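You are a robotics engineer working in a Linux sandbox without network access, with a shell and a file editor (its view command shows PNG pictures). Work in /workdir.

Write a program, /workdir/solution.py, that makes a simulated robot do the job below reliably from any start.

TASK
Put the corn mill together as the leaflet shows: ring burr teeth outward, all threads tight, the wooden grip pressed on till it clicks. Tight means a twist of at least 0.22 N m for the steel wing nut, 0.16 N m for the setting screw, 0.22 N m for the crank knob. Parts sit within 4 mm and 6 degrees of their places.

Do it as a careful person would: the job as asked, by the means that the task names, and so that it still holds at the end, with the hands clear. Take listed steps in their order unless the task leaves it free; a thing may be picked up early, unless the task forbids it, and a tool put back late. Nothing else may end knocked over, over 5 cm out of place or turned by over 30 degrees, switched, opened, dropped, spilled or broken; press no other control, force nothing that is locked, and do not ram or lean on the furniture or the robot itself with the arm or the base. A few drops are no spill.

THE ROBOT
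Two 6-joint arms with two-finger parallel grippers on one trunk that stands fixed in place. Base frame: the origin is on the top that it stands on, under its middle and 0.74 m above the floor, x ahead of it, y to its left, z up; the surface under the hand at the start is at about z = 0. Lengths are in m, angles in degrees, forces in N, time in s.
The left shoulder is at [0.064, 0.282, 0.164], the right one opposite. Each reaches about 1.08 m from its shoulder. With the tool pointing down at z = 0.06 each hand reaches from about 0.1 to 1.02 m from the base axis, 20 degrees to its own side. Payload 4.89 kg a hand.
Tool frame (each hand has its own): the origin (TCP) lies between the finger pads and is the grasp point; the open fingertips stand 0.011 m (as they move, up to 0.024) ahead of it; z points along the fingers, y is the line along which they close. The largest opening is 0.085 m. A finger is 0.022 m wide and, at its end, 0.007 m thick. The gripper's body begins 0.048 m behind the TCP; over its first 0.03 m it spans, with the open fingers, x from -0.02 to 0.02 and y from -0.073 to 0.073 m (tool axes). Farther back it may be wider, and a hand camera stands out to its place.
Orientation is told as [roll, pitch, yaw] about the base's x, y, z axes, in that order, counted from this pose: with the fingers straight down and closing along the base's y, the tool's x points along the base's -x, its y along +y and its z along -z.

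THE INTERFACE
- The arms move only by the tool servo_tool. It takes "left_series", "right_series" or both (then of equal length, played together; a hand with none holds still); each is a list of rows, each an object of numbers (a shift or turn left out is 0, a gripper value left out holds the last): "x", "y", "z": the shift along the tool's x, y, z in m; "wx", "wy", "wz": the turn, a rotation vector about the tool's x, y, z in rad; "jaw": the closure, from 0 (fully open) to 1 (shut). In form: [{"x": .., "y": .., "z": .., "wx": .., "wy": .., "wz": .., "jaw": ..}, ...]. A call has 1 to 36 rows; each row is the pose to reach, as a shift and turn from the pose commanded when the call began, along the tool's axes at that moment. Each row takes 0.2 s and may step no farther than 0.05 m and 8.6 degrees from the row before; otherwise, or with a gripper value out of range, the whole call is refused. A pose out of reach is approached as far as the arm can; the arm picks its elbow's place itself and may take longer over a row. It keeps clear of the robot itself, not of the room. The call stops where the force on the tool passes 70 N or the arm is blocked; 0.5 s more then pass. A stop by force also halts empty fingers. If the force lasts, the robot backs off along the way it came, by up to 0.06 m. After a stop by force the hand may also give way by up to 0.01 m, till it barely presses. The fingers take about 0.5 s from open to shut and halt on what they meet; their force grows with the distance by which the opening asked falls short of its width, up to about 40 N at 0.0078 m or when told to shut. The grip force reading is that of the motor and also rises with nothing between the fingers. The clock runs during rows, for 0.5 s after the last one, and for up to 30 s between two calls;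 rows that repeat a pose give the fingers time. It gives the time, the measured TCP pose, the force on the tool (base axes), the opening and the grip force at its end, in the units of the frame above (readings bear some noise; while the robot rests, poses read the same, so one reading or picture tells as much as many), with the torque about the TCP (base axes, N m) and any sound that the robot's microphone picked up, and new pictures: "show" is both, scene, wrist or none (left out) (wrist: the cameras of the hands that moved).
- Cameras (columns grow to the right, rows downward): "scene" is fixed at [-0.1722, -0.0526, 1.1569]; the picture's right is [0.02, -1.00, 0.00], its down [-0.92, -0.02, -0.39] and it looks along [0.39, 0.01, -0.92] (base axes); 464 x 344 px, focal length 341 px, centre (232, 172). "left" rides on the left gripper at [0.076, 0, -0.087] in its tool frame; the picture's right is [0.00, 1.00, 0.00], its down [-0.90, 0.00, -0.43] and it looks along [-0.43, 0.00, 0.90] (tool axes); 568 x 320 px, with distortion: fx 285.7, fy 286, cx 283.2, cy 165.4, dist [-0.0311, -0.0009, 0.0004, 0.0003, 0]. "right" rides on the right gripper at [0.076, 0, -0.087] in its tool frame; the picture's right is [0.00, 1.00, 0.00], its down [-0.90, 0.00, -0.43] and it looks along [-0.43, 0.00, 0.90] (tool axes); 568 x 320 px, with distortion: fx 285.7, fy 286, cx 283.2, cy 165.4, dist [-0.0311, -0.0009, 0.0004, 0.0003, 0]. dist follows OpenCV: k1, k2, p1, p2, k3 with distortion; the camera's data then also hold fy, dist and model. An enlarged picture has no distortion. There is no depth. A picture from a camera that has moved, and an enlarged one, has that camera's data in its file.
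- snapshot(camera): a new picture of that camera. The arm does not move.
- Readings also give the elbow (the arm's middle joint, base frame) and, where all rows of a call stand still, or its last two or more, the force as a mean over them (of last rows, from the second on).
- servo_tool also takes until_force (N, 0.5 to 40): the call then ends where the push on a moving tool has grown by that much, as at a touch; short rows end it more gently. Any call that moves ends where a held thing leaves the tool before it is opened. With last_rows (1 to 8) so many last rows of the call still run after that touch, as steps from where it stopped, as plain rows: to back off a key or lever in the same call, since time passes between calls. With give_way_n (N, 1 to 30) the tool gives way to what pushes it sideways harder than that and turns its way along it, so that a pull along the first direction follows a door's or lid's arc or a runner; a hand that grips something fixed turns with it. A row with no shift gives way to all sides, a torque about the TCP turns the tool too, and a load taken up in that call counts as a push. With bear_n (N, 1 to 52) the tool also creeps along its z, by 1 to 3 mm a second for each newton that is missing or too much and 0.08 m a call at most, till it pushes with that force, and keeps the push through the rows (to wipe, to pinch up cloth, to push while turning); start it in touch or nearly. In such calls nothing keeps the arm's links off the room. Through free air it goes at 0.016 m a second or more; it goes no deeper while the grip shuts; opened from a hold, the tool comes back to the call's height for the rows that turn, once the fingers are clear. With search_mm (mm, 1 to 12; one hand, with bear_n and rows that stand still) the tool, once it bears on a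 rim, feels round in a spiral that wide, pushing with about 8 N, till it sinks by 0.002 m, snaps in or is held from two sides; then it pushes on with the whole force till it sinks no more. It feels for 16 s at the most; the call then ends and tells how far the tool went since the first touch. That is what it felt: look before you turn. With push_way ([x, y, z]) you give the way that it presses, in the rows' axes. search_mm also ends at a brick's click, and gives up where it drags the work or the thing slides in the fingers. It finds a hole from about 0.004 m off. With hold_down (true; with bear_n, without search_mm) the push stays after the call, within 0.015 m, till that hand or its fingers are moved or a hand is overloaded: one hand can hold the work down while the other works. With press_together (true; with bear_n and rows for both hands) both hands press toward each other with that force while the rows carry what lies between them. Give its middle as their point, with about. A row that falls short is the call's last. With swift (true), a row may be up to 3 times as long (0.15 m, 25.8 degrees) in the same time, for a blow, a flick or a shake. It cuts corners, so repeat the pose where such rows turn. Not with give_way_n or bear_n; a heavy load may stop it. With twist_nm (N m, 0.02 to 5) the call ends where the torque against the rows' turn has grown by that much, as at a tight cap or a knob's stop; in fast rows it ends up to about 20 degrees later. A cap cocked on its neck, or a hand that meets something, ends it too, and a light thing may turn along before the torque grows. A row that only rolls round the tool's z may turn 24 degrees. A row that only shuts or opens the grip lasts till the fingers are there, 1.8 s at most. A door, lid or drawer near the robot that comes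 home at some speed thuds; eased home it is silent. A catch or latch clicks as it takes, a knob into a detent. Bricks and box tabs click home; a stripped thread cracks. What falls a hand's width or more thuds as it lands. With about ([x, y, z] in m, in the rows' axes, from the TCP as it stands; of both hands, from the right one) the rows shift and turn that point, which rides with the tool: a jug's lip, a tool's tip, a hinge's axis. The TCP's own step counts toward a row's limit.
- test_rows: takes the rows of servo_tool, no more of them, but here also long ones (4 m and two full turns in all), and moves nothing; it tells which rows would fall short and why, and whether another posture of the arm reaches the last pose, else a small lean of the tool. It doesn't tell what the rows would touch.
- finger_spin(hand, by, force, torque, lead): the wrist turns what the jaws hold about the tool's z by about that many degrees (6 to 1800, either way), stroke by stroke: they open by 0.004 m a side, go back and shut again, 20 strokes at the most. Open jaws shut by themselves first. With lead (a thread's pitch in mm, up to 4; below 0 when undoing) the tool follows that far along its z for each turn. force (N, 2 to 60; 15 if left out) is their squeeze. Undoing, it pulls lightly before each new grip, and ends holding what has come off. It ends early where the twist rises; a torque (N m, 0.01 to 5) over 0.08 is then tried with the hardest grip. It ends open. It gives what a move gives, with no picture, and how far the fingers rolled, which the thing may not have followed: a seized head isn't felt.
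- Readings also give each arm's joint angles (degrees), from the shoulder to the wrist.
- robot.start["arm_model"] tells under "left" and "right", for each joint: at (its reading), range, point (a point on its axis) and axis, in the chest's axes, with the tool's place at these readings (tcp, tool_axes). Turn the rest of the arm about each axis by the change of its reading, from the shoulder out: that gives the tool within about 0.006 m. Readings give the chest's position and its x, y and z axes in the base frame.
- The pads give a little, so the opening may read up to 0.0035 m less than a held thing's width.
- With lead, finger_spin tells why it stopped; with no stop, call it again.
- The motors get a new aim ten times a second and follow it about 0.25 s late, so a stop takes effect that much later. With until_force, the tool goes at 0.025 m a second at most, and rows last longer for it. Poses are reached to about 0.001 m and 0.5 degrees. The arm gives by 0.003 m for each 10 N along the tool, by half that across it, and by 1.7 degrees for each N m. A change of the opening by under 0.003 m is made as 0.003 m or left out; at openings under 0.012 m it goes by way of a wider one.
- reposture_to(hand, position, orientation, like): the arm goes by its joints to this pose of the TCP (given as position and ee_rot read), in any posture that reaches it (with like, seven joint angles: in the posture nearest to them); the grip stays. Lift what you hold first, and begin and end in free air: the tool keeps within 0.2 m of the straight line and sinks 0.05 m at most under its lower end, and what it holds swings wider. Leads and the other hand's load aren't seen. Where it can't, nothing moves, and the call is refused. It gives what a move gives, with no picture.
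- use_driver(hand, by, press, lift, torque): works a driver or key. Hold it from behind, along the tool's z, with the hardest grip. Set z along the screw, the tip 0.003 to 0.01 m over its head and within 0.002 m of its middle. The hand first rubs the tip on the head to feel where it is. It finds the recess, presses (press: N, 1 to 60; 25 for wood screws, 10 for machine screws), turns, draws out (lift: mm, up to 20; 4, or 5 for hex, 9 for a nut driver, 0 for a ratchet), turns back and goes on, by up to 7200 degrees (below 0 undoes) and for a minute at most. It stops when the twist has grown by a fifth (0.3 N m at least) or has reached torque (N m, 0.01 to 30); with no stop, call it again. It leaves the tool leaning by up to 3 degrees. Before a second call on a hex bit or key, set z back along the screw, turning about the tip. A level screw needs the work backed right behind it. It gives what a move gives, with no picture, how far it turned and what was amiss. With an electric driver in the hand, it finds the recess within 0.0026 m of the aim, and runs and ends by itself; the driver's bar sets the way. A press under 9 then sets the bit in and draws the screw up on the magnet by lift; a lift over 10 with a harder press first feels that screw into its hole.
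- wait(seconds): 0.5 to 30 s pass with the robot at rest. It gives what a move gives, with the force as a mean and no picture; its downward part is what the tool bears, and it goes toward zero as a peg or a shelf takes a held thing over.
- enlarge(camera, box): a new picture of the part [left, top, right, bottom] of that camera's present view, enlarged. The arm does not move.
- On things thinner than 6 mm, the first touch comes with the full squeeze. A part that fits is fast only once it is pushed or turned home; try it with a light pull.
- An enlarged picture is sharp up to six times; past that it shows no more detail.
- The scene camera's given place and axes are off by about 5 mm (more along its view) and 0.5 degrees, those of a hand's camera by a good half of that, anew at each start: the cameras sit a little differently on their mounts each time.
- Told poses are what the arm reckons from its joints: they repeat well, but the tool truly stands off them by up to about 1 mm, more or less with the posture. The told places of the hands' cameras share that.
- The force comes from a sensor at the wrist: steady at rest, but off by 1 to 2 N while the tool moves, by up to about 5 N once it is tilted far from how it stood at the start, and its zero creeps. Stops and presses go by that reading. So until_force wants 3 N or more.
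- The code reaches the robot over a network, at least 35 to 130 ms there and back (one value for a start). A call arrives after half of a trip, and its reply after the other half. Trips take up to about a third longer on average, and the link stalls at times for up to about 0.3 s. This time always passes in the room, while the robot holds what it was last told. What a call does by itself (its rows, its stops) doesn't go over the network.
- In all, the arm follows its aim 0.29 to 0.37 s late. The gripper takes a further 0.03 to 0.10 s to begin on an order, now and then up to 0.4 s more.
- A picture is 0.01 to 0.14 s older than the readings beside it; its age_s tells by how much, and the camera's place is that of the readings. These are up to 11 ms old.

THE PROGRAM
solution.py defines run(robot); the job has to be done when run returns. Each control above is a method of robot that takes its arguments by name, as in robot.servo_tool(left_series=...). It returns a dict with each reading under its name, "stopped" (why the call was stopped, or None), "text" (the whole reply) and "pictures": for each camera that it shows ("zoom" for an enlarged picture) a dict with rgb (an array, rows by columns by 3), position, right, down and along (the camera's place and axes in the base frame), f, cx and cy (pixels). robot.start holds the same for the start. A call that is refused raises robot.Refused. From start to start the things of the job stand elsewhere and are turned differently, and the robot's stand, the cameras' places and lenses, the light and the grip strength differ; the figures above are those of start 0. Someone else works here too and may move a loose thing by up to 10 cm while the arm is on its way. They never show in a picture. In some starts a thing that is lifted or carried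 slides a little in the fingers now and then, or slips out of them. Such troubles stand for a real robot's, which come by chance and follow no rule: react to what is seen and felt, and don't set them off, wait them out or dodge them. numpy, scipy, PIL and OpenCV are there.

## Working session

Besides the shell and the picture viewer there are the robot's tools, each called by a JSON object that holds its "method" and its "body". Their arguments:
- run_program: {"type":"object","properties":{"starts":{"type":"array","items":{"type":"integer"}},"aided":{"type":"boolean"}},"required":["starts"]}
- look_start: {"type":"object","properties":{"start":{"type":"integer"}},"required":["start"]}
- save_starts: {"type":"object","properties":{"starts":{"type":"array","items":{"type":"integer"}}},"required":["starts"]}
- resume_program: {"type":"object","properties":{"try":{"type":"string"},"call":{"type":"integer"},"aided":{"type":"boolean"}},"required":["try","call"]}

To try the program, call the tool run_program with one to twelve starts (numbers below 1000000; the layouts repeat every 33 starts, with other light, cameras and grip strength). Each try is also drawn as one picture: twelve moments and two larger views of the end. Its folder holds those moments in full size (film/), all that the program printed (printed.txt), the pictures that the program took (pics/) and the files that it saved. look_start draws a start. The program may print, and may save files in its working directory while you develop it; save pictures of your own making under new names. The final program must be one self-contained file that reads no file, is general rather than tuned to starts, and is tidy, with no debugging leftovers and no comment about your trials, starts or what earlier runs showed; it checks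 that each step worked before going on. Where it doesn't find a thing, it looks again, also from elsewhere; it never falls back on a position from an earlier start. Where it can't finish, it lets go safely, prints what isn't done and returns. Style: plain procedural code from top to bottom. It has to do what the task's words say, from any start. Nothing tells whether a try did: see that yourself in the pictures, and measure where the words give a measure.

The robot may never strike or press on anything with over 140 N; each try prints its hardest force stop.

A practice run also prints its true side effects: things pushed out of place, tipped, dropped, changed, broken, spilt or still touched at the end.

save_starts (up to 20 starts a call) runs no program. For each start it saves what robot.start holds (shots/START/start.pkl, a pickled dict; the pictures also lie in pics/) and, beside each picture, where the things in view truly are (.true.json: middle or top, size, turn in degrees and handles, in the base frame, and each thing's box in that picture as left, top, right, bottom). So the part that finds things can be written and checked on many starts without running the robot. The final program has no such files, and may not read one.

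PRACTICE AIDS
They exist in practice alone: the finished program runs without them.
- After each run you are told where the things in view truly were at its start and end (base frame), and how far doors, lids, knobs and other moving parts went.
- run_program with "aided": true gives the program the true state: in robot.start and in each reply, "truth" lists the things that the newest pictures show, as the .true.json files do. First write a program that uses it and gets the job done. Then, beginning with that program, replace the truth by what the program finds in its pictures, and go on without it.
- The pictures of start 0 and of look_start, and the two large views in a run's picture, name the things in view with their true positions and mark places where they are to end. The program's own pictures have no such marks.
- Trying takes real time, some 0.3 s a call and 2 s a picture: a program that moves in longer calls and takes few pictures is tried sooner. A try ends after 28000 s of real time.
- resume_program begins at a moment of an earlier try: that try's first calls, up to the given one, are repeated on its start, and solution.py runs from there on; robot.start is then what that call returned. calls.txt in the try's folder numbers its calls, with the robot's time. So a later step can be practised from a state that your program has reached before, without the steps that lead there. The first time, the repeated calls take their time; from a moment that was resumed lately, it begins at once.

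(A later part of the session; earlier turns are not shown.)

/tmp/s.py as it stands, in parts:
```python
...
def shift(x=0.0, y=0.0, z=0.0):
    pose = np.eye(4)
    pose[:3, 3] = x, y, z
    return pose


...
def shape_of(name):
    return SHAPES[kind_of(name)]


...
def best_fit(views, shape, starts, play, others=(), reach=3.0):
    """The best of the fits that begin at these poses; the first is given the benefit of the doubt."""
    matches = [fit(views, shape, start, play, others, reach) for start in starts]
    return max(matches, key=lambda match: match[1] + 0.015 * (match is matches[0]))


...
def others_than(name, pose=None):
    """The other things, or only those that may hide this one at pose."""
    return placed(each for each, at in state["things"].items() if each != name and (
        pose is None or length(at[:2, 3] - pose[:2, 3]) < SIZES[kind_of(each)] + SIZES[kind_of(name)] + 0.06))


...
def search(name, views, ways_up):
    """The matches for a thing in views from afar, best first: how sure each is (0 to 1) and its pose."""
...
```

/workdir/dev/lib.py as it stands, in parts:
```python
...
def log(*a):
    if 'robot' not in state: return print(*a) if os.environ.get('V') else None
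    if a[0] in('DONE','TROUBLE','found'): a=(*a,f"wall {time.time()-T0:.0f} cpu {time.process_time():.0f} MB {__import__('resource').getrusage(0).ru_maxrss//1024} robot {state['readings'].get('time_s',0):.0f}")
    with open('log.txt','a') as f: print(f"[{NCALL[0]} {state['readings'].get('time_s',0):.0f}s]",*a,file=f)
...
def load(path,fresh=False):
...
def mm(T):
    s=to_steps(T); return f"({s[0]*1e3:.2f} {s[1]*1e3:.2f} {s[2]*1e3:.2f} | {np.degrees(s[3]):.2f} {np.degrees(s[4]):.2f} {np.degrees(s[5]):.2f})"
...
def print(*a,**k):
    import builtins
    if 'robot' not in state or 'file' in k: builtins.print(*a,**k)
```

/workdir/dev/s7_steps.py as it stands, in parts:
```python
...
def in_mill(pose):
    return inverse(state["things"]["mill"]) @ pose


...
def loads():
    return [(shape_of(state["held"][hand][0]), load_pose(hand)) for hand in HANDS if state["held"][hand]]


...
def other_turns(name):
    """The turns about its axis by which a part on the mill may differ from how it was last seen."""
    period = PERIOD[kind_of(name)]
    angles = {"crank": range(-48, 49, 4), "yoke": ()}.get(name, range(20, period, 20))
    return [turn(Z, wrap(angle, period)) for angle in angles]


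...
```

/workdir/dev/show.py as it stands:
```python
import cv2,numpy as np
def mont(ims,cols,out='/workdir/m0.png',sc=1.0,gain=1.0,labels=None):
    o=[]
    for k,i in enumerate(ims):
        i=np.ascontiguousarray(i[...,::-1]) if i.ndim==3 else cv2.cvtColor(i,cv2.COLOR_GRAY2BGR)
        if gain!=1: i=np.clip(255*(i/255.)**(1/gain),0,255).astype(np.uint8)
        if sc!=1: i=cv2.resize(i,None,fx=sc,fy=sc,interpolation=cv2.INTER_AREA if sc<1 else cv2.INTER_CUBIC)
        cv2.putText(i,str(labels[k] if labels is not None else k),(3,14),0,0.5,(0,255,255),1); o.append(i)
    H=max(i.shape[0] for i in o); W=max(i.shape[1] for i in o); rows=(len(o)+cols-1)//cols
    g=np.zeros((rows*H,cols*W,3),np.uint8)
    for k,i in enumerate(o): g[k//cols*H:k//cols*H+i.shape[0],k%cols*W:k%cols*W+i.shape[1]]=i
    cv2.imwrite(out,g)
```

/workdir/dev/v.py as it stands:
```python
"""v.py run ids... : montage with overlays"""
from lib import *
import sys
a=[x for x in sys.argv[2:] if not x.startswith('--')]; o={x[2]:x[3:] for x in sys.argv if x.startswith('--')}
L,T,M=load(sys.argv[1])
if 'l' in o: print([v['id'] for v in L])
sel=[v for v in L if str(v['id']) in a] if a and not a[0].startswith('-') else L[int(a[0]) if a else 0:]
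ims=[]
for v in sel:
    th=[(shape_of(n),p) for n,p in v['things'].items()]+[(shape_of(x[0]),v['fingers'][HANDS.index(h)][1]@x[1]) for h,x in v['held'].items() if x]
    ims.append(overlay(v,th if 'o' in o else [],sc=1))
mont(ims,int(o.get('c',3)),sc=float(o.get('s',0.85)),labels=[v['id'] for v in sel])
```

```bash
cd /workdir; grep -n -A40 "DONE nut 2" runs/040_start84/log.txt | cut -c1-220 | head -90
```

```text
226:[493 1053s] DONE nut 2 wall 1288 cpu 69 MB 328 robot 1053
227-[499 1069s] close screw (-3.50 -0.04 2.64 | -0.13 0.14 0.07) 0.59 [ 32.3 -18.2   0.  146.4 128.1  89.8 122.5]
228-[506 1081s] closed screw right 0.0387 0.04 (0.13 -0.01 0.36 | 0.17 0.23 -0.16) [ 0.6  0.7 -0.7] tool [-0. -0. -1.]
229-[511 1094s]   anchor left (0.78 0.21 0.12 | -0.00 0.01 0.01) 0.72
230-[512 1094s]   anchor right (-0.00 0.00 0.00 | -0.00 0.00 -0.00) 0.0
231-[512 1094s]    truth screw [ -0.2  -1.1 127.3] -1.0 91
232-[512 1094s] load screw (-0.46 0.11 0.23 | 0.63 -1.80 13.19) 0.74 at (-0.71 -0.25 132.96 | -0.89 -1.83 -76.92)
233-[517 1101s]   anchor left (1.25 -0.40 0.31 | -0.01 0.03 0.00) 0.82
234-[518 1101s]   anchor right (0.81 -0.28 0.77 | 0.00 0.01 0.00) 0.59
235-[518 1101s] see yoke (-2.66 0.16 51.68 | -0.01 0.46 -179.44) 0.84
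236-[518 1101s]    truth yoke [-0.3 -1.3 59.3] 114.0 90
237-[518 1101s]    truth screw [-0.2 -2.2 96.3] 1.0 90
238-[518 1101s] load screw (-0.16 -0.58 -1.06 | 0.28 0.61 3.99) 0.81 at (-0.91 -1.16 100.92 | 0.43 0.00 -86.23)
239-[523 1106s]   anchor left (1.27 -0.44 0.29 | -0.01 0.03 0.00) 0.81
240-[524 1106s]   anchor right (1.07 -0.35 0.64 | -0.01 0.02 0.00) 0.56
241-[524 1106s] see yoke (-2.71 0.16 51.72 | 0.05 0.51 -179.40) 0.82
242-[524 1106s]    truth yoke [-0.3 -1.3 59.3] 114.0 90
243-[524 1106s]    truth screw [-2.2 -1.2 98.3] 1.0 90
244-[524 1106s] load screw (0.19 -0.12 0.06 | 0.60 -0.01 -0.02) 0.75 at (-3.05 0.24 103.74 | 0.66 -0.27 -89.34)
245-[525 1106s]   call 525 servo_tool {'until_force': 7} ['stopped in row 16 (right hand): the held thing left the tool; the commanded pose is now the measured one']
246-[525 1110s] TROUBLE the screw has slipped out of the fingers wall 1349 cpu 73 MB 328 robot 1110
247-[531 1124s]   anchor left (0.68 0.35 -0.13 | -0.01 0.06 -0.02) 0.7
248-[532 1124s]   anchor right (0.55 0.07 1.54 | 0.05 -0.01 -0.10) 0.83
249-[532 1124s] see screw (-3.78 -1.15 85.50 | 3.64 -3.33 -85.42) 0.34
250-[532 1124s]    truth screw [-3.3 -1.3 80.3] -66.0 100
251-[535 1134s] candidate screw 0.39 [ 0.3582 -0.02    0.0239]
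252-[544 1155s] made out screw 0.01 [0.4101 0.0237 0.028 ] up 0 -174 alt (0.0, 92)
253-[544 1155s]    truth screw [0.348, -0.003, 0.131] -66.0 100
254-[563 1213s] candidate screw 0.15 [0.2264 0.249  0.0096]
255-[571 1234s] made out screw -0.0 [0.2309 0.2562 0.0087] up 106 91 alt (-0.0, 106)
256-[571 1234s]    truth screw [0.348, -0.003, 0.131] -66.0 100
257-[583 1277s] TROUBLE the screw is nowhere to be seen wall 1521 cpu 125 MB 328 robot 1277
258-[586 1289s]   anchor left (0.62 0.36 -0.24 | -0.01 0.05 -0.08) 0.73
259-[587 1289s]   anchor right (0.01 -0.63 0.66 | -0.01 0.16 0.14) 0.83
260-[587 1289s] see screw (-4.26 -0.91 85.57 | 3.14 -1.66 -87.51) 0.33
261-[587 1289s]    truth screw [-3.3 -1.3 80.3] -66.0 100
262-[590 1299s] candidate screw 0.39 [ 0.3597 -0.0204  0.0239]
263-[599 1320s] made out screw 0.02 [0.4067 0.023  0.0279] up 0 112 alt (0.0, 106)
264-[599 1320s]    truth screw [0.348, -0.003, 0.131] -66.0 100
265-[615 1370s] candidate screw 0.14 [0.2263 0.2491 0.0095]
266-[623 1391s] made out screw -0.0 [0.2369 0.2444 0.0084] up 90 90 alt (-0.0, 106)
```

```bash
cd /workdir; grep -n -A40 "DONE knob" runs/040_start79/log.txt | cut -c1-220 | head -50; echo; grep -n -B12 -A8 "forearm leant" runs/040_start67/log.txt | cut -c1-250 | head -50
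```

```text
317:[684 1508s] DONE knob wall 2039 cpu 87 MB 312 robot 1508
318-[688 1516s]   anchor left (0.06 0.22 1.48 | 0.02 0.08 0.08) 0.73
319-[689 1516s]   anchor right (-0.45 -0.45 0.99 | -0.01 0.03 -0.05) 0.77
320-[689 1516s] see crank (-1.20 -0.06 -123.83 | -177.41 -27.46 -0.64) 0.78
321-[689 1516s]    truth crank [ -45.7  -13.9 -153.4] 179.0 90
322-[696 1541s] close grip (0.01 0.12 -0.34 | 0.01 0.11 0.00) 0.92 [ -0.3   6.3   0.  138.4 -41.4 -55.9  79.1]
323-[703 1552s] closed grip left 0.0288 0.029 (0.16 -0.18 0.18 | 0.21 0.24 -0.27) [1.  1.  1.1] tool [-0.09 -0.56 -0.82]
324-[708 1568s]   call 708 servo_tool {} ['heard: thud, thud', 'stopped in row 9 (left hand): the held thing left the tool; the commanded pose is now the measured one']
325-[708 1571s] TROUBLE the grip has slipped out of the fingers wall 2092 cpu 96 MB 312 robot 1571
326-[709 1571s]   call 709 servo_tool {} ['heard: thud, thud, thud']
327-[714 1585s]   anchor left (-0.26 0.31 0.17 | -0.09 0.01 0.13) 0.78
328-[715 1585s]   anchor right (-0.05 -0.88 0.14 | 0.04 -0.08 -0.07) 0.71
329-[715 1585s] see crank (-1.04 0.21 -124.13 | 177.67 27.38 0.05) 0.76
330-[715 1585s]    truth crank [ -45.7  -13.9 -153.4] 179.0 90
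331-[727 1614s] candidate grip 0.24 [ 0.3374 -0.41    0.015 ]
332-[733 1626s] made out grip 0.01 [ 0.3074 -0.4459  0.0145] up 90 0 alt (-0.0, 90)
333-[733 1626s]    truth grip [0.716, 1.006, -0.726] 91.0 88
334-[737 1634s] candidate grip 0.24 [ 0.3022 -0.4023  0.0147]
335-[743 1644s] made out grip 0.03 [ 0.2896 -0.4264  0.0144] up 90 0 alt (0.02, 90)
336-[743 1644s]    truth grip [0.716, 1.006, -0.726] 91.0 88
337-[753 1666s] candidate grip 0.45 [0.2316 0.6737 0.015 ]
338-[760 1681s] made out grip 0.18 [0.3217 0.7409 0.0145] up 90 0 alt (0.16, 90)
339-[760 1681s]    truth grip [0.716, 1.006, -0.726] 91.0 88
340-[765 1694s] TROUBLE the grip is nowhere to be seen wall 2197 cpu 115 MB 312 robot 1694
341-[768 1704s]   anchor left (-0.28 0.43 0.21 | -0.09 -0.00 0.17) 0.77
342-[769 1704s]   anchor right (-0.18 -0.96 0.26 | 0.04 -0.09 -0.07) 0.71
343-[769 1704s] see crank (-1.09 0.28 -124.12 | 177.57 27.30 0.05) 0.77
344-[769 1704s]    truth crank [ -45.7  -13.9 -153.4] 179.0 90
345-[781 1734s] candidate grip 0.24 [ 0.3371 -0.4094  0.015 ]
346-[787 1746s] made out grip 0.02 [ 0.3596 -0.4252  0.0145] up 90 0 alt (0.01, 90)
347-[787 1746s]    truth grip [0.716, 1.006, -0.726] 91.0 88
348-[791 1755s] candidate grip 0.25 [ 0.302  -0.4026  0.0147]
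349-[797 1765s] made out grip 0.02 [ 0.3602 -0.4243  0.0144] up 90 0 alt (0.01, 90)
350-[797 1765s]    truth grip [0.716, 1.006, -0.726] 91.0 88
351-[807 1788s] candidate grip 0.22 [0.2367 0.6767 0.0151]
352-[814 1803s] made out grip 0.18 [0.3257 0.7428 0.0145] up 90 0 alt (0.14, 90)
353-[814 1803s]    truth grip [0.716, 1.006, -0.726] 91.0 88
354-[819 1816s] TROUBLE the grip is nowhere to be seen wall 2298 cpu 136 MB 312 robot 1816
355-[822 1827s]   anchor left (-0.27 0.29 0.20 | -0.09 0.01 0.17) 0.78
356-[823 1827s]   anchor right (-0.14 -0.93 0.05 | 0.04 -0.10 -0.06) 0.7
357-[823 1827s] see crank (-1.06 0.19 -123.98 | -177.87 -27.30 0.00) 0.78

316-[617 1394s]   anchor left (0.41 -1.65 -1.48 | -0.03 -0.21 0.01) 0.8
317-[618 1394s]   anchor right (-0.76 -0.67 0.40 | 0.14 -0.06 -0.20) 0.71
318-[618 1394s] see screw (-0.41 -0.59 69.90 | -0.60 -0.14 91.34) 0.72
319-[618 1394s]    truth screw [-0.3 -1.6 64.1] 2.0 90
320-[618 1394s] sits screw (0.68 -0.06 -0.25 | -0.60 -0.14 91.44) 0.5
321-[618 1394s] DONE screw wall 1678 cpu 81 MB 324 robot 1394
322-[618 1394s] aside knob right up [-0. -0.  1.] to [0. 0. 1.] 202
323-[623 1411s] close knob (1.43 0.68 0.04 | 0.11 -0.08 1.94) 0.62 [ 55.6  41.3   0.   72.3 113.6  90.  -21.9]
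324-[630 1422s] closed knob right 0.0324 0.0325 (-0.09 0.15 0.35 | 0.02 0.18 0.25) [-0.7  0.8 -0.2] tool [ 0.  0. -1.]
325-[634 1433s] set down knob [ 0.4996  0.1575 -0.0004] -0.0004 [-0.1  1.7  0.4]
326-[636 1438s] aside grip right up [ 1. -0.  0.] to [1. 0. 0.] 292
327-[640 1446s] close grip (0.02 -1.34 -0.50 | 0.24 0.07 0.00) 0.96 [  59.7   27.9    0.    98.9  135.2  102.6 -123.6]
328:[646 1454s]   call 646 servo_tool {'until_force': 6} ['the right forearm leant on something, up to 56 N']
329:[647 1456s]   call 647 servo_tool {} ['the right forearm leant on something, up to 56 N']
330-[647 1459s] closed grip right 0.0276 0.029 (2.14 -2.70 -6.85 | 0.54 0.33 0.23) [-2.5  2.5  7.5] tool [ 0.26  0.01 -0.97]
331:[648 1459s]   call 648 servo_tool {} ['the right forearm leant on something, up to 24 N']
332:[649 1460s]   call 649 servo_tool {'until_force': 20} ['the right forearm leant on something, up to 25 N', 'stopped in row 7 (right hand): the held thing left the tool; the commanded pose is now the measured one']
333-[649 1462s] TROUBLE the grip has slipped out of the fingers wall 1733 cpu 83 MB 324 robot 1462
334-[649 1462s] aside hopper right up [ 0.01 -0.01  1.  ] to [0. 0. 1.] 362
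335-[652 1468s] close hopper (-0.97 2.70 -0.24 | 0.20 0.32 -0.00) 0.91 [ 49.3  47.    0.   50.4  97.5  90.  -70.9]
336-[659 1480s] closed hopper right 0.0036 0.0038 (-0.23 0.29 -0.36 | 0.07 -0.20 0.10) [-2.1  2.   0.4] tool [-0.  0. -1.]
337-[663 1492s] set down hopper [0.5795 0.3    0.0005] 0.0005 [-0.6  0.5 -0.6]
338-[673 1519s] close crank (-1.76 -0.55 0.06 | 0.11 0.29 -0.18) 0.89 [ 43.1   0.3   0.  131.6 -48.5 -89.6 -79.4]
339-[680 1531s] closed crank left 0.016 0.016 (0.12 0.42 0.13 | 0.04 -0.20 0.10) [-0.5 -0.8  0.3] tool [-0.01  0.   -1.  ]
340-[698 1573s]   anchor left (0.66 -0.73 -0.22 | 0.02 0.03 0.12) 0.73
```

```bash
cd /workdir; sed -n 18,34p runs/040_start79/log.txt | cut -c1-220; grep -E "^(4[5-9]|5[0-6]) " runs/040_start79/calls.txt | cut -c1-200; echo; grep -n -B8 -A22 "130 313s" runs/040_start45/log.txt | cut -c1-220
```

```text
[31 63s] found lea 3 hop 1 yok 1 cra 1 blo 1 gri 2 hub 1 ring MISSING aug 1 scr 2 kno 4 nut 2 nut 2 wall 104 cpu 20 MB 312 robot 63
[33 80s] candidate ring 0.9 [ 0.1595 -0.106   0.0048]
[40 95s] made out ring 0.81 [ 0.1603 -0.1063  0.0001] up 0 152 alt None
[40 95s] teeth [[57.1, 21.0, 21.4], [0.0, 0.0, 0.0]]
[40 95s]    truth ring [0.16, -0.107, 0.005] 124.0 0
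[40 95s] aside hopper left up [-0.    0.01  1.  ] to [0. 0. 1.] 389
[43 106s] close hopper (-0.04 -1.28 -0.06 | -0.79 0.28 0.00) 0.91 [ -7.2 -43.5   0.  143.6  99.8  90.1 -97.3]
[50 117s] closed hopper left 0.0047 0.0038 (0.05 0.53 -0.75 | 0.04 -0.11 0.11) [0.8 0.2 3. ] tool [-0.01 -0.01 -1.  ]
[52 118s]   call 52 servo_tool {'until_force': 20} ['the left upper arm leant on something, up to 4 N']
[54 129s] set down hopper [0.5399 0.2801 0.0013] 0.0013 [ 0.2  0.8 -0.6]
[60 145s] close ring (0.08 -0.04 -0.24 | -0.05 0.02 -0.00) 0.94 [ 41.5 -18.8   0.  145.8 126.8  90.1  11.4]
[67 156s] closed ring right 0.0208 0.021 (0.10 -0.15 -0.01 | -0.29 0.17 -0.07) [-0.2 -0.8  1.1] tool [-0.  0. -1.]
[71 165s]   call 71 servo_tool {} ['stopped in row 11 (right hand): the held thing left the tool; the commanded pose is now the measured one']
[71 168s] TROUBLE the ring has slipped out of the fingers wall 232 cpu 26 MB 312 robot 168
[74 173s] candidate ring 0.88 [ 0.191  -0.1725  0.0048]
[81 186s] made out ring 0.76 [ 0.1912 -0.1728 -0.0001] up 0 149 alt None
[81 186s] teeth [[46.4, 24.6, 14.1], [0.0, 0.0, 0.0]]
45 109.7 s servo_tool
46 110.7 s servo_tool
47 111.8 s servo_tool
48 112.8 s servo_tool
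49 115.5 s servo_tool
50 116.9 s servo_tool
51 118.1 s servo_tool
52 121.2 s servo_tool
53 125.1 s servo_tool
54 128.7 s servo_tool
55 130.1 s servo_tool
56 133.2 s servo_tool

38-[117 288s]   anchor right (0.70 0.67 1.40 | -0.16 0.13 0.22) 0.74
39-[117 288s]    truth ring [-1.6  0.1 94.1] 178.0 90
40-[117 288s] load ring (-0.33 0.34 0.02 | -0.04 0.96 -0.00) 0.76 at (-1.43 0.35 90.15 | -0.34 0.84 0.03)
41-[122 297s]   anchor left (0.75 0.15 -0.26 | -0.08 -0.00 0.34) 0.85
42-[123 297s]   anchor right (0.98 1.44 -0.25 | -0.13 0.05 0.01) 0.67
43-[123 297s]    truth ring [-0.7  0.5 18.1] 178.0 90
44-[123 297s] load ring (-0.20 -0.07 0.36 | -0.11 -1.10 0.00) 0.82 at (-0.78 0.02 14.26 | 0.16 0.05 0.13)
45-[124 300s] push (0.50 0.10 5.55 | 0.16 0.05 0.13) [-2.1  0.2  1.4]
46:[130 313s]   call 130 servo_tool {'until_force': 10} ['stopped in row 1 (right hand): the held thing left the tool; the commanded pose is now the measured one']
47-[130 314s] TROUBLE the right hand has met something wall 414 cpu 33 MB 390 robot 314
48-[135 325s]   anchor left (0.66 0.18 0.42 | -0.04 0.14 0.23) 0.87
49-[136 325s]   anchor right (-0.14 0.27 -0.30 | -0.07 -0.23 -0.02) 0.77
50-[136 325s] see ring (-1.13 0.32 0.32 | 0.13 -0.14 0.13) 0.88
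51-[136 325s]    truth ring [-0.7  0.9  5.1] 178.0 90
52-[141 342s]   anchor left (0.55 0.15 0.31 | -0.02 0.15 0.21) 0.87
53-[142 342s]   anchor right (0.76 1.05 -0.06 | -0.04 0.07 -0.13) 0.71
54-[142 342s] see ring (-1.01 0.25 0.36 | 0.09 -0.17 -0.00) 0.85
55-[142 342s]    truth ring [-0.7  0.9  5.1] 178.0 90
56-[142 342s] sits ring (-0.51 0.25 0.36 | 0.09 -0.17 -0.00) 0.2
57-[142 342s] DONE ring wall 445 cpu 35 MB 390 robot 342
58-[142 342s] aside yoke left up [-0. -0.  1.] to [0. 0. 1.] 699
59-[145 354s] close yoke (-1.10 0.74 -0.02 | -0.01 -0.03 -0.06) 0.95 [ 51.8  60.4   0.   38.3  54.4 100.9 169.3]
60-[151 364s] closed yoke left 0.0359 0.022 (0.48 0.57 -10.33 | 0.30 -0.01 -0.16) [ 0.3 -0.5 -1.2] tool [-0.28  0.65 -0.71]
61-[160 387s] candidate yoke 0.71 [ 0.381  -0.1087  0.0095]
62-[168 405s] made out yoke 0.77 [ 0.3819 -0.1094  0.0001] up 0 9 alt (0.54, 176)
63-[168 405s]    truth yoke [0.381, -0.109, 0.01] 113.0 0
64-[168 405s] push out yoke right [-0.034 -0.009  0.   ] [-0.    0.64 -0.77]
65-[178 442s] candidate yoke 0.79 [ 0.376  -0.1084  0.0093]
66-[186 459s] made out yoke 0.8 [ 0.3778 -0.1089  0.0004] up 0 61 alt (0.51, 163)
67-[186 459s]    truth yoke [0.377, -0.108, 0.01] 114.0 0
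68-[186 459s] push out yoke right [ 0.034 -0.009  0.   ] [-0.    0.64 -0.77]
```

```bash
cd /workdir; grep -n -A75 "DONE nut 1" runs/040_start71/log.txt | grep -v anchor | cut -c1-200 | head -80; grep -n -B6 -A6 "no way there" runs/040_start81/log.txt | cut -c1-200
```

```text
158:[358 763s] DONE nut 1 wall 981 cpu 51 MB 321 robot 763
159-[364 780s] close nut 2 (0.08 -0.35 -0.06 | 0.17 0.07 0.19) 0.64 [ 27.8  23.3   0.  101.4 124.9  90.3 118.7]
160-[371 791s] closed nut 2 right 0.0336 0.034 (-0.33 0.38 -0.04 | 0.09 0.27 0.35) [-0.6 -0.7  0.6] tool [-0.  0. -1.]
163-[378 809s]    truth nut [  0.2  62.1 121.7] -178.0 90
164-[378 809s]    truth nut [  0.  -61.9  66.3] -1.0 90
165-[378 809s] load nut 2 (0.28 0.25 2.25 | 0.10 3.43 0.83) 0.63 at (0.24 62.28 114.90 | 2.91 2.33 -89.32)
168-[385 820s]    truth nut [ 0.3 61.7 88.7] -166.0 94
169-[385 820s] load nut 2 (-0.68 1.72 -1.52 | 0.83 0.75 -1.62) 0.66 at (1.01 60.35 79.66 | 7.04 -1.92 -166.51)
172-[391 824s]    truth nut [-0.7 62.7 89.7] -168.0 94
173-[391 824s] load nut 2 (-0.31 0.56 -0.75 | 1.34 0.42 0.22) 0.63 at (0.22 61.52 80.25 | 7.77 -2.99 -164.82)
174-[392 827s] push (1.44 -0.08 7.03 | 8.06 -1.81 -164.76) [3.1 3.  2.8]
177-[396 831s] see nut 2 (0.22 62.21 65.62 | 4.73 1.09 -163.37) 0.69
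178-[396 831s]    truth nut [-0.6 62.  74.7] -179.0 90
179-[396 831s] turning nut 2 1 0
180-[404 850s]     twists [0.03 0.03 0.02] [-3.6 -2.6  1.9]
181-[406 854s] stroke 0.0147 [-13.5 -10.8  14.5] [ 0.02 -0.05 -0.27]
182-[408 858s]   call 408 servo_tool {} ['force 31 [[-2.0, 0.9, 1.4], [-6.6, -25.5, 15.9]] [[0.296, 0.0219, 0.2593], [0.2716, -0.0537, 0.1349]] [0.0851, 0.0152]']
183-[409 859s]   call 409 servo_tool {'twist_nm': 0.33} ['force 29 [[-2.0, 0.8, 0.9], [-10.2, -19.0, 18.8]] [[0.296, 0.0218, 0.2593], [0.2692, -0.052, 0.1351]] [0.0851, 0.0147]']
184-[409 863s] stroke 0.0147 [-10.2 -19.   18.8] [ 0.26 -0.03 -0.15]
185-[412 869s]   call 412 servo_tool {'twist_nm': 0.33} ['force 31 [[-1.8, 0.5, 1.1], [-11.0, -21.9, 19.0]] [[0.2961, 0.0219, 0.2593], [0.2692, -0.0514, 0.135]] [0.0851, 0.0141]']
186-[412 872s] stroke 0.0141 [-11.  -21.9  19. ] [ 0.19 -0.09 -0.14]
187-[415 878s]   call 415 servo_tool {'twist_nm': 0.33} ['force 29 [[-1.9, 0.8, 0.9], [-11.8, -22.9, 12.7]] [[0.2961, 0.0219, 0.2593], [0.2692, -0.0524, 0.135]] [0.0851, 0.0141]']
188-[415 882s] stroke 0.0141 [-11.8 -22.9  12.7] [ 0.1  -0.08 -0.19]
189-[417 886s]   call 417 servo_tool {} ['force 32 [[-1.7, 0.7, 0.8], [-8.4, -26.6, 16.2]] [[0.296, 0.0219, 0.2593], [0.2707, -0.0537, 0.1351]] [0.0851, 0.0136]']
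190-[418 891s] stroke 0.0141 [ -9.5 -13.4  13.3] [ 0.04 -0.07 -0.15]
191-[420 895s]   call 420 servo_tool {} ['stopped in row 1 (right hand): the force on the tool passed its limit at 70 N (the readings are from after the stop); the commanded pose is now the measured o
192-[421 900s] stroke 0.0136 [-4.5 -2.6  0.8] [-0.22 -0.03 -0.46]
193-[424 909s] stroke 0.0136 [-10.2  -6.8   5.4] [ 0.03 -0.06 -0.25]
194-[427 918s] stroke 0.0136 [-10.9  -8.3   3. ] [-0.05 -0.06 -0.18]
195-[430 928s] stroke 0.0131 [-10.2  -9.    4.5] [ 0.07 -0.06 -0.2 ]
196-[433 936s] stroke 0.0131 [-9.7 -7.   4.4] [ 0.03 -0.05 -0.19]
197-[436 946s] stroke 0.0131 [-10.5  -7.1   3.5] [-0.1  -0.05 -0.27]
198-[439 955s] stroke 0.0131 [-10.3  -8.6   2.3] [-0.05  0.   -0.18]
199-[446 967s]     twists [-0.07 -0.09 -0.08] [-7.  -4.3  1.5]
200-[446 967s] twist 29 -0.1 0.0131
201-[450 972s]     twists [ 0.01 -0.03 -0.06] [-7.4 -6.3  1.4]
202-[450 972s] twist 32 -0.05 0.0131
203-[454 976s]     twists [0.38 0.11 0.36] [-9.5 -7.7  1.1]
204-[454 976s] twist 35 0.26 0.0131
205-[458 980s]     twists [0.43 0.26 0.21] [-8.2 -6.1  1. ]
206-[458 980s] twist 38 0.27 0.0131
207-[462 984s]     twists [0.57 0.45 0.49] [-9.8 -7.9  3.1]
208-[462 984s] twist 41 0.48 0.0131
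211-[466 988s] see nut 2 (-0.11 62.11 58.36 | 1.09 0.61 -17.05) 0.68
212-[466 988s]    truth nut [ 0.4 62.1 66.7] -1.0 90
213-[466 988s] sits nut 2 (-0.11 0.11 0.16 | 1.09 0.61 -17.05) 1.2
214-[466 988s] DONE nut 2 wall 1241 cpu 59 MB 321 robot 988
215-[472 1011s] close screw (-0.26 -0.15 0.64 | -0.06 -0.19 0.00) 0.75 [ 23.7  -4.6   0.  136.8 132.6  90.   22.7]
216-[479 1022s] closed screw right 0.0392 0.04 (-0.08 0.35 -0.22 | 0.19 0.14 -0.05) [-0.3 -0.5  0.5] tool [-0. -0. -1.]
219-[486 1039s]    truth screw [ -2.1  -0.1 129.5] -2.0 90
220-[486 1039s] load screw (0.26 0.80 0.78 | -1.25 -0.46 1.00) 0.68 at (-1.09 -0.69 133.98 | -1.57 0.57 -89.08)
223-[492 1045s] see yoke (-1.13 -0.86 50.46 | -0.14 0.41 -0.38) 0.89
224-[492 1045s]    truth yoke [-0.8  0.3 59.5] 128.0 90
225-[492 1045s]    truth screw [-1.9 -0.5 98.5] -1.0 92
226-[492 1045s] load screw (0.66 -0.90 -0.14 | 0.83 0.55 -0.83) 0.74 at (-2.52 -0.78 102.73 | 0.93 -0.27 -90.91)
229-[498 1050s] see yoke (-0.55 -0.64 50.19 | -0.03 0.61 -0.18) 0.83
230-[498 1050s]    truth yoke [-0.8  0.3 59.5] 128.0 90
231-[498 1050s]    truth screw [-0.9 -0.5 98.5] -2.0 91
232-[498 1050s] load screw (-0.46 0.30 -0.27 | -0.50 -1.46 -3.32) 0.59 at (-1.16 -0.61 102.83 | -1.64 -1.11 -93.83)
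233-[499 1055s] push (-0.13 0.21 7.80 | -0.39 -0.05 -90.85) [0.6 1.  1.2]
357-[836 1856s] aside grip left up [ 1. -0. -0.] to [1. 0. 0.] 475
358-[841 1868s] close grip (-0.03 -5.41 -0.67 | 0.31 0.62 0.00) 0.85 [ 19.    9.3   0.  120.8 130.1  90.  108.9]
359-[848 1879s] closed grip left 0.0267 0.029 (-0.45 -0.30 -0.33 | 0.00 0.12 0.01) [ 0.4 -0.5  2.4] tool [-0.    0.01 -1.  ]
360-[852 1890s] set down grip [0.4867 0.097  0.0155] 0.0017 [ 0.8 -0.3  2.8]
361-[859 1906s] close grip (-0.17 -0.07 0.60 | -0.35 -0.00 0.00) 0.72 [ 15.8   3.1   0.  138.3 159.7  82.1 -22.9]
362-[866 1917s] closed grip left 0.0285 0.029 (0.47 0.01 -0.17 | 0.22 0.24 0.05) [ 0.2 -0.4  1.9] tool [ 0.26 -0.22 -0.94]
363:[878 1944s] TROUBLE it found no way there; nothing moved wall 2386 cpu 106 MB 322 robot 1944
364-[882 1958s] set down grip [0.4535 0.1757 0.0157] 0.0017 [ 0.8 -1.6  2.9]
365-[889 1978s]   anchor left (0.27 0.36 -0.06 | -0.11 -0.05 -0.11) 0.81
366-[890 1978s]   anchor right (0.24 -0.39 -0.01 | 0.01 -0.01 -0.02) 0.89
367-[890 1978s] see crank (-0.23 -0.13 -124.11 | 177.51 28.52 0.39) 0.73
368-[890 1978s]    truth crank [ -44.7  -14.8 -153.4] -175.0 90
369-[893 1991s] candidate grip 0.86 [0.4597 0.1435 0.0151]
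```

```bash
cd /workdir; python - <<'E'
import glob,re,numpy as np
for d in sorted(glob.glob('runs/038_*')+glob.glob('runs/040_*')):
    cur=None; out={}
    for l in open(d+'/log.txt'):
        m=re.search(r'\] turning (nut \d|screw|knob) (\S+) (\S+)',l)
        if m: cur=m.group(1)+'/'+m.group(2); out.setdefault(cur,[])
        m=re.search(r'\] stroke (\S+) \[(.*?)\]',l)
        if m: out[cur].append([float(m.group(1))*1e3]+[float(x) for x in m.group(2).split()])
    print(d[5:],' | '.join(f"{k}: n{len(v)} w{np.min(np.array(v)[:,0]):.0f}-{np.max(np.array(v)[:,0]):.0f} ax{np.min(np.array(v)[:,2]):.0f}..{np.max(np.array(v)[:,2]):.0f} lat{np.max(np.hypot(np.array(v)[:,1],np.array(v)[:,3])):.0f}" for k,v in out.items() if v))
E
```

```text
038_start33 nut 1/0: n13 w13-15 ax-8..-6 lat8 | nut 2/0: n12 w13-15 ax-8..-3 lat4 | screw/0: n12 w14-17 ax-9..-1 lat11 | knob/0: n18 w32-33 ax-4..1 lat6
038_start34 nut 1/0: n13 w13-15 ax-7..-3 lat4 | nut 2/0: n12 w13-15 ax-5..-1 lat9 | screw/0: n13 w14-17 ax-8..-0 lat14 | knob/0: n18 w32-34 ax4..9 lat14
038_start35 nut 1/3: n12 w13-15 ax-9..-5 lat5 | nut 2/2: n12 w13-15 ax-7..-5 lat3 | screw/0: n13 w16-17 ax-10..-3 lat5 | knob/0: n18 w32-33 ax1..7 lat12
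038_start37 nut 1/0: n13 w13-15 ax-7..-3 lat3 | nut 2/0: n12 w14-15 ax-8..-4 lat2 | screw/1: n13 w16-17 ax-9..-4 lat2 | knob/0: n18 w32-33 ax-0..1 lat6
038_start39 nut 1/0: n13 w13-15 ax-6..-1 lat14 | nut 2/0: n12 w14-15 ax-3..-0 lat4 | screw/0: n12 w15-17 ax-5..0 lat4 | knob/0: n18 w32-32 ax6..8 lat6
038_start42 nut 1/0: n12 w13-15 ax-13..-10 lat11 | nut 2/0: n12 w13-15 ax-10..-9 lat8 | screw/0: n12 w16-17 ax-13..-9 lat3 | knob/0: n18 w32-33 ax3..6 lat4
038_start43 nut 1/1: n13 w13-15 ax-8..-3 lat3 | nut 2/0: n12 w13-15 ax-8..0 lat8 | screw/2: n12 w15-17 ax-8..-2 lat14 | knob/0: n19 w32-32 ax2..6 lat3
038_start45 
038_start47 nut 1/0: n12 w13-15 ax-2..-1 lat5 | nut 2/0: n12 w13-15 ax-5..-1 lat7 | screw/0: n12 w15-17 ax-5..0 lat12 | knob/0: n18 w32-33 ax5..8 lat8
038_start48 nut 1/0: n12 w13-15 ax-10..-6 lat6 | nut 2/0: n12 w13-15 ax-9..-4 lat6 | screw/0: n13 w15-17 ax-11..-5 lat4 | knob/9: n18 w34-34 ax-0..7 lat5
038_start49 nut 1/3: n12 w13-15 ax-6..-1 lat11 | nut 2/2: n12 w13-15 ax-11..-6 lat11 | screw/0: n12 w14-17 ax-6..2 lat9 | knob/6: n18 w33-33 ax-1..4 lat5
038_start52 nut 1/0: n13 w14-15 ax-10..-6 lat11 | nut 2/0: n12 w13-15 ax-10..-5 lat10 | screw/0: n12 w15-17 ax-11..-6 lat5 | knob/0: n18 w32-33 ax4..9 lat9
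040_start45 nut 1/0: n12 w13-15 ax-6..-3 lat3 | nut 2/1: n13 w13-15 ax-8..-5 lat9 | screw/0: n12 w15-17 ax-8..-2 lat3 | knob/0: n18 w32-33 ax0..6 lat7
040_start66 nut 1/18: n12 w6-14 ax-29..-4 lat24 | nut 2/18: n13 w6-14 ax-26..-7 lat6 | screw/18: n12 w4-17 ax-22..-9 lat10 | knob/18: n19 w30-34 ax0..23 lat10
040_start67 nut 1/26: n12 w0-6 ax-30..-14 lat18 | nut 2/26: n13 w0-14 ax-32..-2 lat14 | screw/26: n13 w0-16 ax-31..-1 lat13 | knob/26: n19 w22-34 ax-6..23 lat21
040_start69 nut 1/0: n15 w13-15 ax-6..-1 lat3 | nut 2/0: n12 w14-15 ax-8..-4 lat3 | screw/0: n13 w14-17 ax-12..-3 lat3 | knob/0: n18 w32-32 ax1..6 lat11
040_start71 nut 1/2: n13 w13-15 ax-14..-7 lat12 | nut 2/1: n12 w13-15 ax-23..-3 lat22 | screw/0: n13 w15-17 ax-9..-6 lat9 | knob/0: n18 w32-33 ax4..7 lat12
040_start73 nut 1/0: n12 w13-14 ax-5..-1 lat13 | nut 2/0: n12 w13-15 ax-7..-0 lat10 | screw/0: n13 w16-17 ax-7..-2 lat11 | knob/0: n20 w32-35 ax-2..5 lat14
040_start74 nut 1/0: n12 w13-15 ax-10..-4 lat8 | nut 2/2: n12 w13-15 ax-12..-5 lat12 | screw/0: n13 w16-17 ax-12..-4 lat4 | knob/0: n18 w32-33 ax4..9 lat6
040_start79 nut 1/0: n12 w13-15 ax-7..-4 lat6 | nut 2/9: n12 w14-15 ax-7..-4 lat11 | screw/0: n13 w16-17 ax-7..-1 lat11 | knob/0: n18 w32-33 ax3..7 lat4
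040_start80 nut 1/0: n13 w14-15 ax-5..-4 lat6 | nut 2/0: n12 w14-15 ax-9..-5 lat5 | screw/0: n11 w16-17 ax-5..-4 lat11 | knob/0: n18 w32-33 ax-0..5 lat11
040_start81 nut 1/0: n13 w13-15 ax-8..-4 lat7 | nut 2/0: n13 w14-15 ax-8..-5 lat4 | screw/0: n13 w15-17 ax-12..-4 lat9 | knob/9: n18 w34-34 ax-4..0 lat9
040_start83 nut 1/0: n12 w13-15 ax-8..-2 lat4 | nut 2/3: n12 w13-15 ax-9..-3 lat6 | screw/0: n13 w16-17 ax-8..-3 lat6 | knob/0: n18 w32-32 ax2..5 lat4
040_start84 nut 1/0: n12 w13-15 ax-4..-3 lat5 | nut 2/0: n12 w14-15 ax-4..-3 lat1
```

```bash
cd /workdir; grep -n -A60 "turning screw" runs/038_start43/log.txt | grep -v anchor | cut -c1-230 | head -50; sed -n '/DONE yoke/,/DONE nut 1/p' runs/040_start71/log.txt | grep -E "anchor right|truth|sits|stroke" | cut -c1-120; grep -E "see yoke|truth yoke" runs/040_start71/log.txt
```

```text
243:[508 1048s] turning screw 2 0
244-[518 1073s]     twists [-0.02 -0.01 -0.02] [-1.  -1.8  2.3]
245-[520 1078s] stroke 0.0168 [-1.3 -2.4  3.8] [-0.29  0.01 -0.13]
246-[523 1087s] stroke 0.0168 [-2.7 -4.2  3.8] [-0.12  0.01 -0.11]
247-[526 1097s] stroke 0.0168 [-0.8 -2.4  3.4] [-0.14 -0.01 -0.1 ]
248-[529 1106s] stroke 0.0164 [-1.9 -7.   4.3] [-0.3   0.02 -0.09]
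249-[532 1115s] stroke 0.0164 [-1.9 -7.3  2.1] [-0.3   0.02 -0.17]
250-[535 1125s] stroke 0.0164 [-2.  -6.3  2.2] [-0.28  0.02 -0.08]
251-[538 1134s] stroke 0.0164 [-5.9 -2.2 12.2] [0.04 0.03 0.09]
252-[541 1144s] stroke 0.0164 [-1.8 -6.1  4. ] [-0.38  0.02 -0.06]
253-[544 1153s] stroke 0.0164 [-1.9 -7.6  5.5] [-0.23  0.   -0.14]
254-[547 1162s] stroke 0.0164 [-2.4 -5.9  5.3] [-0.34  0.02 -0.08]
255-[550 1172s] stroke 0.016 [-2.6 -6.5  3.7] [-0.26  0.01 -0.07]
256-[553 1181s] stroke 0.0152 [-3.9 -8.4  2.2] [-0.26 -0.11 -0.01]
257-[560 1192s]     twists [-0.   -0.12 -0.03] [  4.  -49.9  19.1]
258-[560 1192s] twist -76 -0.03 0.0136
259-[561 1192s]   call 561 servo_tool {} ['stopped in row 1 (right hand): the force on the tool passed its limit at 89 N (the readings are from after the stop); the commanded pose is now the measured one']
260-[563 1194s]   call 563 wait {'seconds': 0.5} ['stopped (right hand): the force on the tool passed its limit at 115 N (the readings are from after the stop); the commanded pose is now the measured one']
261-[564 1196s]     twists [1.07 1.   1.02] [-4.   2.8  2.7]
262-[564 1196s] twist -73 1.05 0.0068
265-[568 1202s] see screw (-1.70 0.53 69.53 | 0.75 0.15 90.03) 0.81
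266-[568 1202s]    truth screw [-1.1  0.4 66. ] -3.0 90
267-[568 1202s] sits screw (-0.84 0.01 0.60 | 0.75 0.16 90.17) 0.7
268-[568 1202s] DONE screw wall 1170 cpu 68 MB 328 robot 1202
269-[568 1202s] aside knob left up [ 0. -0.  1.] to [0. 0. 1.] 429
270-[572 1218s] close knob (-0.93 0.04 -0.02 | -0.16 -0.22 -2.64) 0.58 [   0.4    6.8    0.   123.   102.2   77.4 -157.3]
271-[579 1230s] closed knob left 0.0356 0.0352 (-0.48 -0.13 -0.01 | 0.02 0.42 -0.30) [-0.3  1.3  1.1] tool [-0.46 -0.19 -0.87]
272-[583 1240s] set down knob [0.4797 0.117  0.0004] 0.0003 [-0.5  0.9  1.3]
273-[585 1245s] aside hopper left up [-0.    0.01  1.  ] to [0. 0. 1.] 371
274-[590 1256s] close hopper (0.43 -2.07 -0.24 | -0.94 -0.13 -0.00) 0.9 [-21.7 -14.9   0.  130.9 116.3  89.7 -81.6]
275-[597 1267s] closed hopper left 0.0 0.0038 (0.19 -0.28 0.34 | -0.13 0.01 0.20) [-0.4  1.3  0. ] tool [ 0.   -0.02 -1.  ]
276-[603 1278s] candidate hopper 0.89 [0.4042 0.4406 0.045 ]
277-[610 1290s] made out hopper 0.78 [0.4039 0.4406 0.0001] up 0 105 alt None
278-[610 1290s]    truth hopper [0.404, 0.439, 0.045] 111.0 0
279-[610 1290s] aside hopper left up [-0.  0.  1.] to [0. 0. 1.] 352
280-[613 1296s] close hopper (-0.72 -1.47 -0.04 | -0.64 0.37 0.00) 0.9 [ -22.4   -9.4    0.   126.7  117.4   89.8 -112.5]
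281-[620 1308s] closed hopper left 0.0048 0.0038 (0.14 0.25 -1.00 | 0.17 0.24 -0.05) [0.8 0.5 2.2] tool [-0.01 -0.01 -1.  ]
282-[624 1320s] set down hopper [0.58   0.3599 0.0018] 0.0017 [-0.2  0.9 -1.1]
283-[631 1333s] close crank (-0.50 0.76 0.03 | 0.12 -0.04 0.08) 0.91 [  5.8   2.    0.  130.2 132.7  90.3 -20.8]
284-[638 1345s] closed crank left 0.016 0.016 (-0.20 -0.12 0.36 | -0.33 0.01 -0.09) [-0.2  1.  -0.2] tool [ 0.01 -0.   -1.  ]
287-[647 1366s]    truth crank [ -51.8    1.2 -218.3] 72.0 92
288-[647 1366s] load crank (-4.03 -0.41 0.92 | -0.52 -2.00 0.07) 0.82 at (-4.98 0.21 -190.14 | 179.72 -1.44 -2.90)
291-[653 1373s] see auger (-0.26 -0.15 -90.16 | 0.06 0.30 -2.23) 0.66
292-[653 1373s]    truth auger [ -0.9  -0.4 -62.2] -7.0 90
293-[653 1373s]    truth crank [ -47.8    1.8 -188.3] 72.0 92
294-[653 1373s] load crank (0.02 -0.11 -0.27 | -0.06 -0.04 -0.09) 0.82 at (-0.81 0.74 -160.57 | -179.88 1.26 2.84)
295-[654 1379s] push (-0.11 -0.40 -1.72 | -0.42 -1.82 -0.30) [-2.4 -1.6  0.6]
296-[654 1379s] lower -1.9306480994721278 [np.float64(1.9306480994721278)]
299-[658 1383s] see crank (-1.35 0.68 -124.48 | 179.41 -1.92 0.23) 0.81
300-[658 1383s]    truth crank [ -47.8    1.1 -154.3] 1.0 90
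[278 591s]   anchor right (0.79 0.01 0.56 | -0.01 -0.09 0.13) 0.71
[278 591s]    truth nut [-126.3 -186.2   52.3] 179.0 0
[278 591s]    truth nut [  0.8 -62.  122.3] -2.0 90
[284 598s]   anchor right (1.39 -0.37 0.75 | -0.05 -0.00 0.10) 0.71
[284 598s]    truth nut [-126.3 -186.2   52.3] 179.0 0
[284 598s]    truth nut [ -0.1 -62.3  88.3] -1.0 90
[289 605s]   anchor right (1.41 -0.26 0.32 | -0.01 -0.12 0.15) 0.71
[289 605s]    truth nut [-126.3 -186.2   52.3] 179.0 0
[289 605s]    truth nut [ -0.  -61.   72.3] -1.0 90
[299 624s] stroke 0.0147 [-4.7 -8.3  1.8] [-0.33 -0.06 -0.35]
[302 634s] stroke 0.0147 [-10.7  -7.6   2.5] [-0.17 -0.06 -0.24]
[305 642s] stroke 0.0141 [-4.  -8.3  2.4] [-0.13 -0.06 -0.46]
[308 652s] stroke 0.0136 [-10.2 -14.    4. ] [-0.06 -0.06 -0.22]
[311 661s] stroke 0.0136 [-11.3  -8.    1.9] [-0.13 -0.06 -0.2 ]
[314 670s] stroke 0.0136 [-9.6 -9.5  3.9] [-0.08 -0.06 -0.25]
[317 679s] stroke 0.0136 [-11.4  -8.3   1.7] [-0.13 -0.07 -0.2 ]
[320 688s] stroke 0.0136 [-9.7 -8.3  2.6] [-0.07 -0.07 -0.19]
[323 697s] stroke 0.0131 [-10.   -7.2   3. ] [-0.09 -0.07 -0.24]
[326 707s] stroke 0.0131 [-11.8  -9.4   1.9] [-0.13 -0.06 -0.24]
[329 716s] stroke 0.0131 [-12.   -7.9   1.8] [-0.15 -0.08 -0.25]
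[332 725s] stroke 0.0131 [-10.1  -7.2   1.2] [-0.14 -0.06 -0.3 ]
[335 734s] stroke 0.0131 [-9.3 -8.8  3.1] [ 0.01 -0.07 -0.24]
[358 763s]   anchor right (1.58 0.10 -0.03 | -0.05 -0.11 0.17) 0.69
[358 763s]    truth nut [-126.3 -186.2   52.3] 179.0 0
[358 763s]    truth nut [  0.  -61.9  66.3] -1.0 90
[358 763s] sits nut 1 (-0.81 0.73 0.50 | -1.17 -2.51 55.73) 2.7
[249 538s]    truth yoke [ -0.    2.1 118.6] 71.0 90
[255 544s]    truth yoke [ 1.1  0.7 89.5] -74.0 90
[260 553s] see yoke (-1.71 -0.47 50.99 | 0.18 0.72 -0.05) 0.9
[260 553s]    truth yoke [-0.8  0.3 59.5] -92.0 90
[492 1045s] see yoke (-1.13 -0.86 50.46 | -0.14 0.41 -0.38) 0.89
[492 1045s]    truth yoke [-0.8  0.3 59.5] 128.0 90
[498 1050s] see yoke (-0.55 -0.64 50.19 | -0.03 0.61 -0.18) 0.83
[498 1050s]    truth yoke [-0.8  0.3 59.5] 128.0 90
```

```bash
cd /workdir; grep -h "has slipped" runs/03[4-9]*/log.txt runs/040*/log.txt | sed 's/.*TROUBLE the //; s/ has.*//' | sort | uniq -c; cd dev; python v.py 040_start84 531 532 --o --s1 --c2
```

```text
      1 [1012 2422s] TROUBLE ring the ring
      1 [134 294s] TROUBLE nut 2 the nut 2
      1 [138 303s] TROUBLE nut 2 the nut 2
      1 [150 328s] TROUBLE knob the knob
      1 [162 391s] TROUBLE nut 1 the nut 1
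      1 [208 462s] TROUBLE ring the ring
      1 [235 546s] TROUBLE ring the ring
      1 [316 739s] TROUBLE hopper the hopper
      1 [336 778s] TROUBLE hopper the hopper
      1 [348 781s] TROUBLE yoke the yoke
      1 [419 1056s] TROUBLE crank the crank
      1 [437 1018s] TROUBLE ring the ring
      1 [45 101s] TROUBLE ring the ring
      1 [450 991s] TROUBLE screw the screw
      1 [458 1061s] TROUBLE ring the ring
      1 [463 1018s] TROUBLE hopper the hopper
      1 [517 1208s] TROUBLE nut 1 the nut 1
      1 [529 1159s] TROUBLE crank the crank
      1 [596 1327s] TROUBLE knob the knob
      9 crank
      4 grip
      4 hopper
      5 hub
      4 knob
      1 nut 1
      1 nut 2
      5 ring
      2 screw
      3 yoke
```

View /workdir/m0.png

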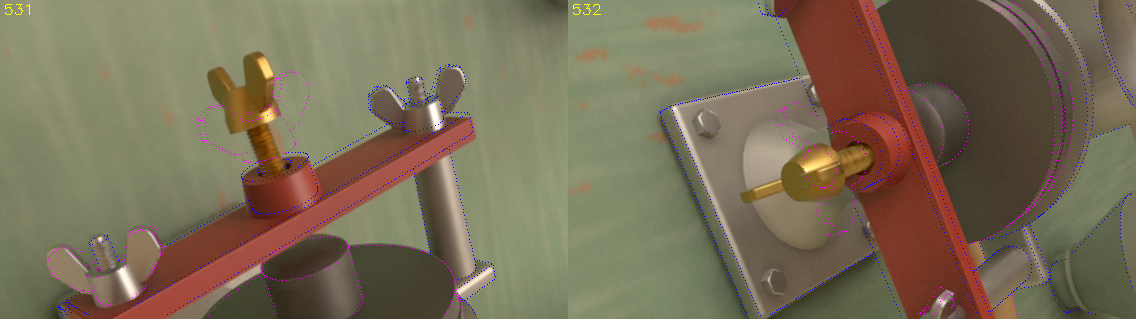

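```bash
cd /workdir/dev; cat > t_droop.py <<'E'
from lib import *
import lib,time
L,_,_=load('040_start84')
for ids in ((531,532),(586,587)):
    V=[v for v in L if v['id'] in ids]
    state.update(things=dict(V[0]['things']),held=V[0]['held'],fitted=V[0]['fitted'])
    name='screw'; P=state['things'][name]; print(mm(in_mill(P)))
    for play,reach in (([1,1,3,3,3,15],3),([3,3,3,8,8,15],3),([3,3,3,8,8,15],5)):
      for sl in ((0,),(-6,0,6)):
        t=time.time()
        starts=[P@shift(z=s*MM)@tn for s in sl for tn in [np.eye(4)]+other_turns(name)]
        pose,share=best_fit(V,shape_of(name),starts,play,others_than(name),reach)
        print(play,reach,sl,mm(in_mill(pose)),round(share,2),round(time.time()-t,1))
E
python t_droop.py
```

```text
(-2.50 -0.23 75.67 | 0.27 0.12 -89.43)
[1, 1, 3, 3, 3, 15] 3 (0,) (-3.25 -1.10 70.85 | 2.99 -1.51 -5.86) 0.3 1.3
[1, 1, 3, 3, 3, 15] 3 (-6, 0, 6) (-3.39 -1.51 85.06 | -1.12 -9.36 -4.76) 0.75 3.6
[3, 3, 3, 8, 8, 15] 3 (0,) (-3.54 -1.31 70.86 | 2.40 -1.16 -5.73) 0.3 1.2
[3, 3, 3, 8, 8, 15] 3 (-6, 0, 6) (-3.43 -1.49 85.03 | -1.15 -9.66 -4.70) 0.74 3.5
[3, 3, 3, 8, 8, 15] 5 (0,) (-4.21 -3.65 71.16 | -1.41 0.39 -9.72) 0.33 1.2
[3, 3, 3, 8, 8, 15] 5 (-6, 0, 6) (-3.35 -1.55 85.04 | -1.29 -9.53 -4.78) 0.74 3.5
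(-2.50 -0.23 75.67 | 0.27 0.12 -89.43)
[1, 1, 3, 3, 3, 15] 3 (0,) (-3.53 1.37 70.40 | 2.08 -1.57 -20.05) 0.31 1.3
[1, 1, 3, 3, 3, 15] 3 (-6, 0, 6) (-3.90 -1.22 84.95 | -1.08 -9.31 -4.55) 0.73 3.6
[3, 3, 3, 8, 8, 15] 3 (0,) (-3.18 -1.07 71.01 | 2.40 -1.04 -6.09) 0.29 1.3
[3, 3, 3, 8, 8, 15] 3 (-6, 0, 6) (-3.90 -1.27 84.93 | -1.29 -9.61 -4.53) 0.73 3.6
[3, 3, 3, 8, 8, 15] 5 (0,) (-4.76 -2.89 70.93 | -0.68 0.44 -8.68) 0.33 1.2
[3, 3, 3, 8, 8, 15] 5 (-6, 0, 6) (-3.95 -1.24 84.91 | -14.44 1.92 174.91) 0.73 3.7
```

```bash
cd /workdir/dev; python - <<'E'
from lib import *
import glob
for run in sorted(glob.glob('/workdir/runs/0[34]*/snaps.pkl')):
    r=run.split('/')[-2]
    try: S=pickle.load(open(run,'rb'))
    except Exception as e: continue
    for i,s in enumerate(S):
        if 'slipped' in s[0]:
            st=pickle.loads(s[2]); n=s[0][4:].split(' has')[0]
            if 'last seen' not in st or n not in st['last seen']: continue
            log_=open(f'/workdir/runs/{r}/log.txt').read().split('\n')
            closed=[l for l in log_ if '] closed' in l and int(l[1:].split()[0])<=s[1]]
            c=closed[-1]; 
            print(r,n,st['last seen'][n][:3,3].round(2),'calls',s[1]-int(c[1:].split()[0]),'dt',round(st['readings']['time_s']-int(c.split()[1][:-2])))
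E
```

```text
Traceback (most recent call last):
  File "<stdin>", line 14, in <module>
IndexError: too many indices for array: array is 1-dimensional, but 2 were indexed
```

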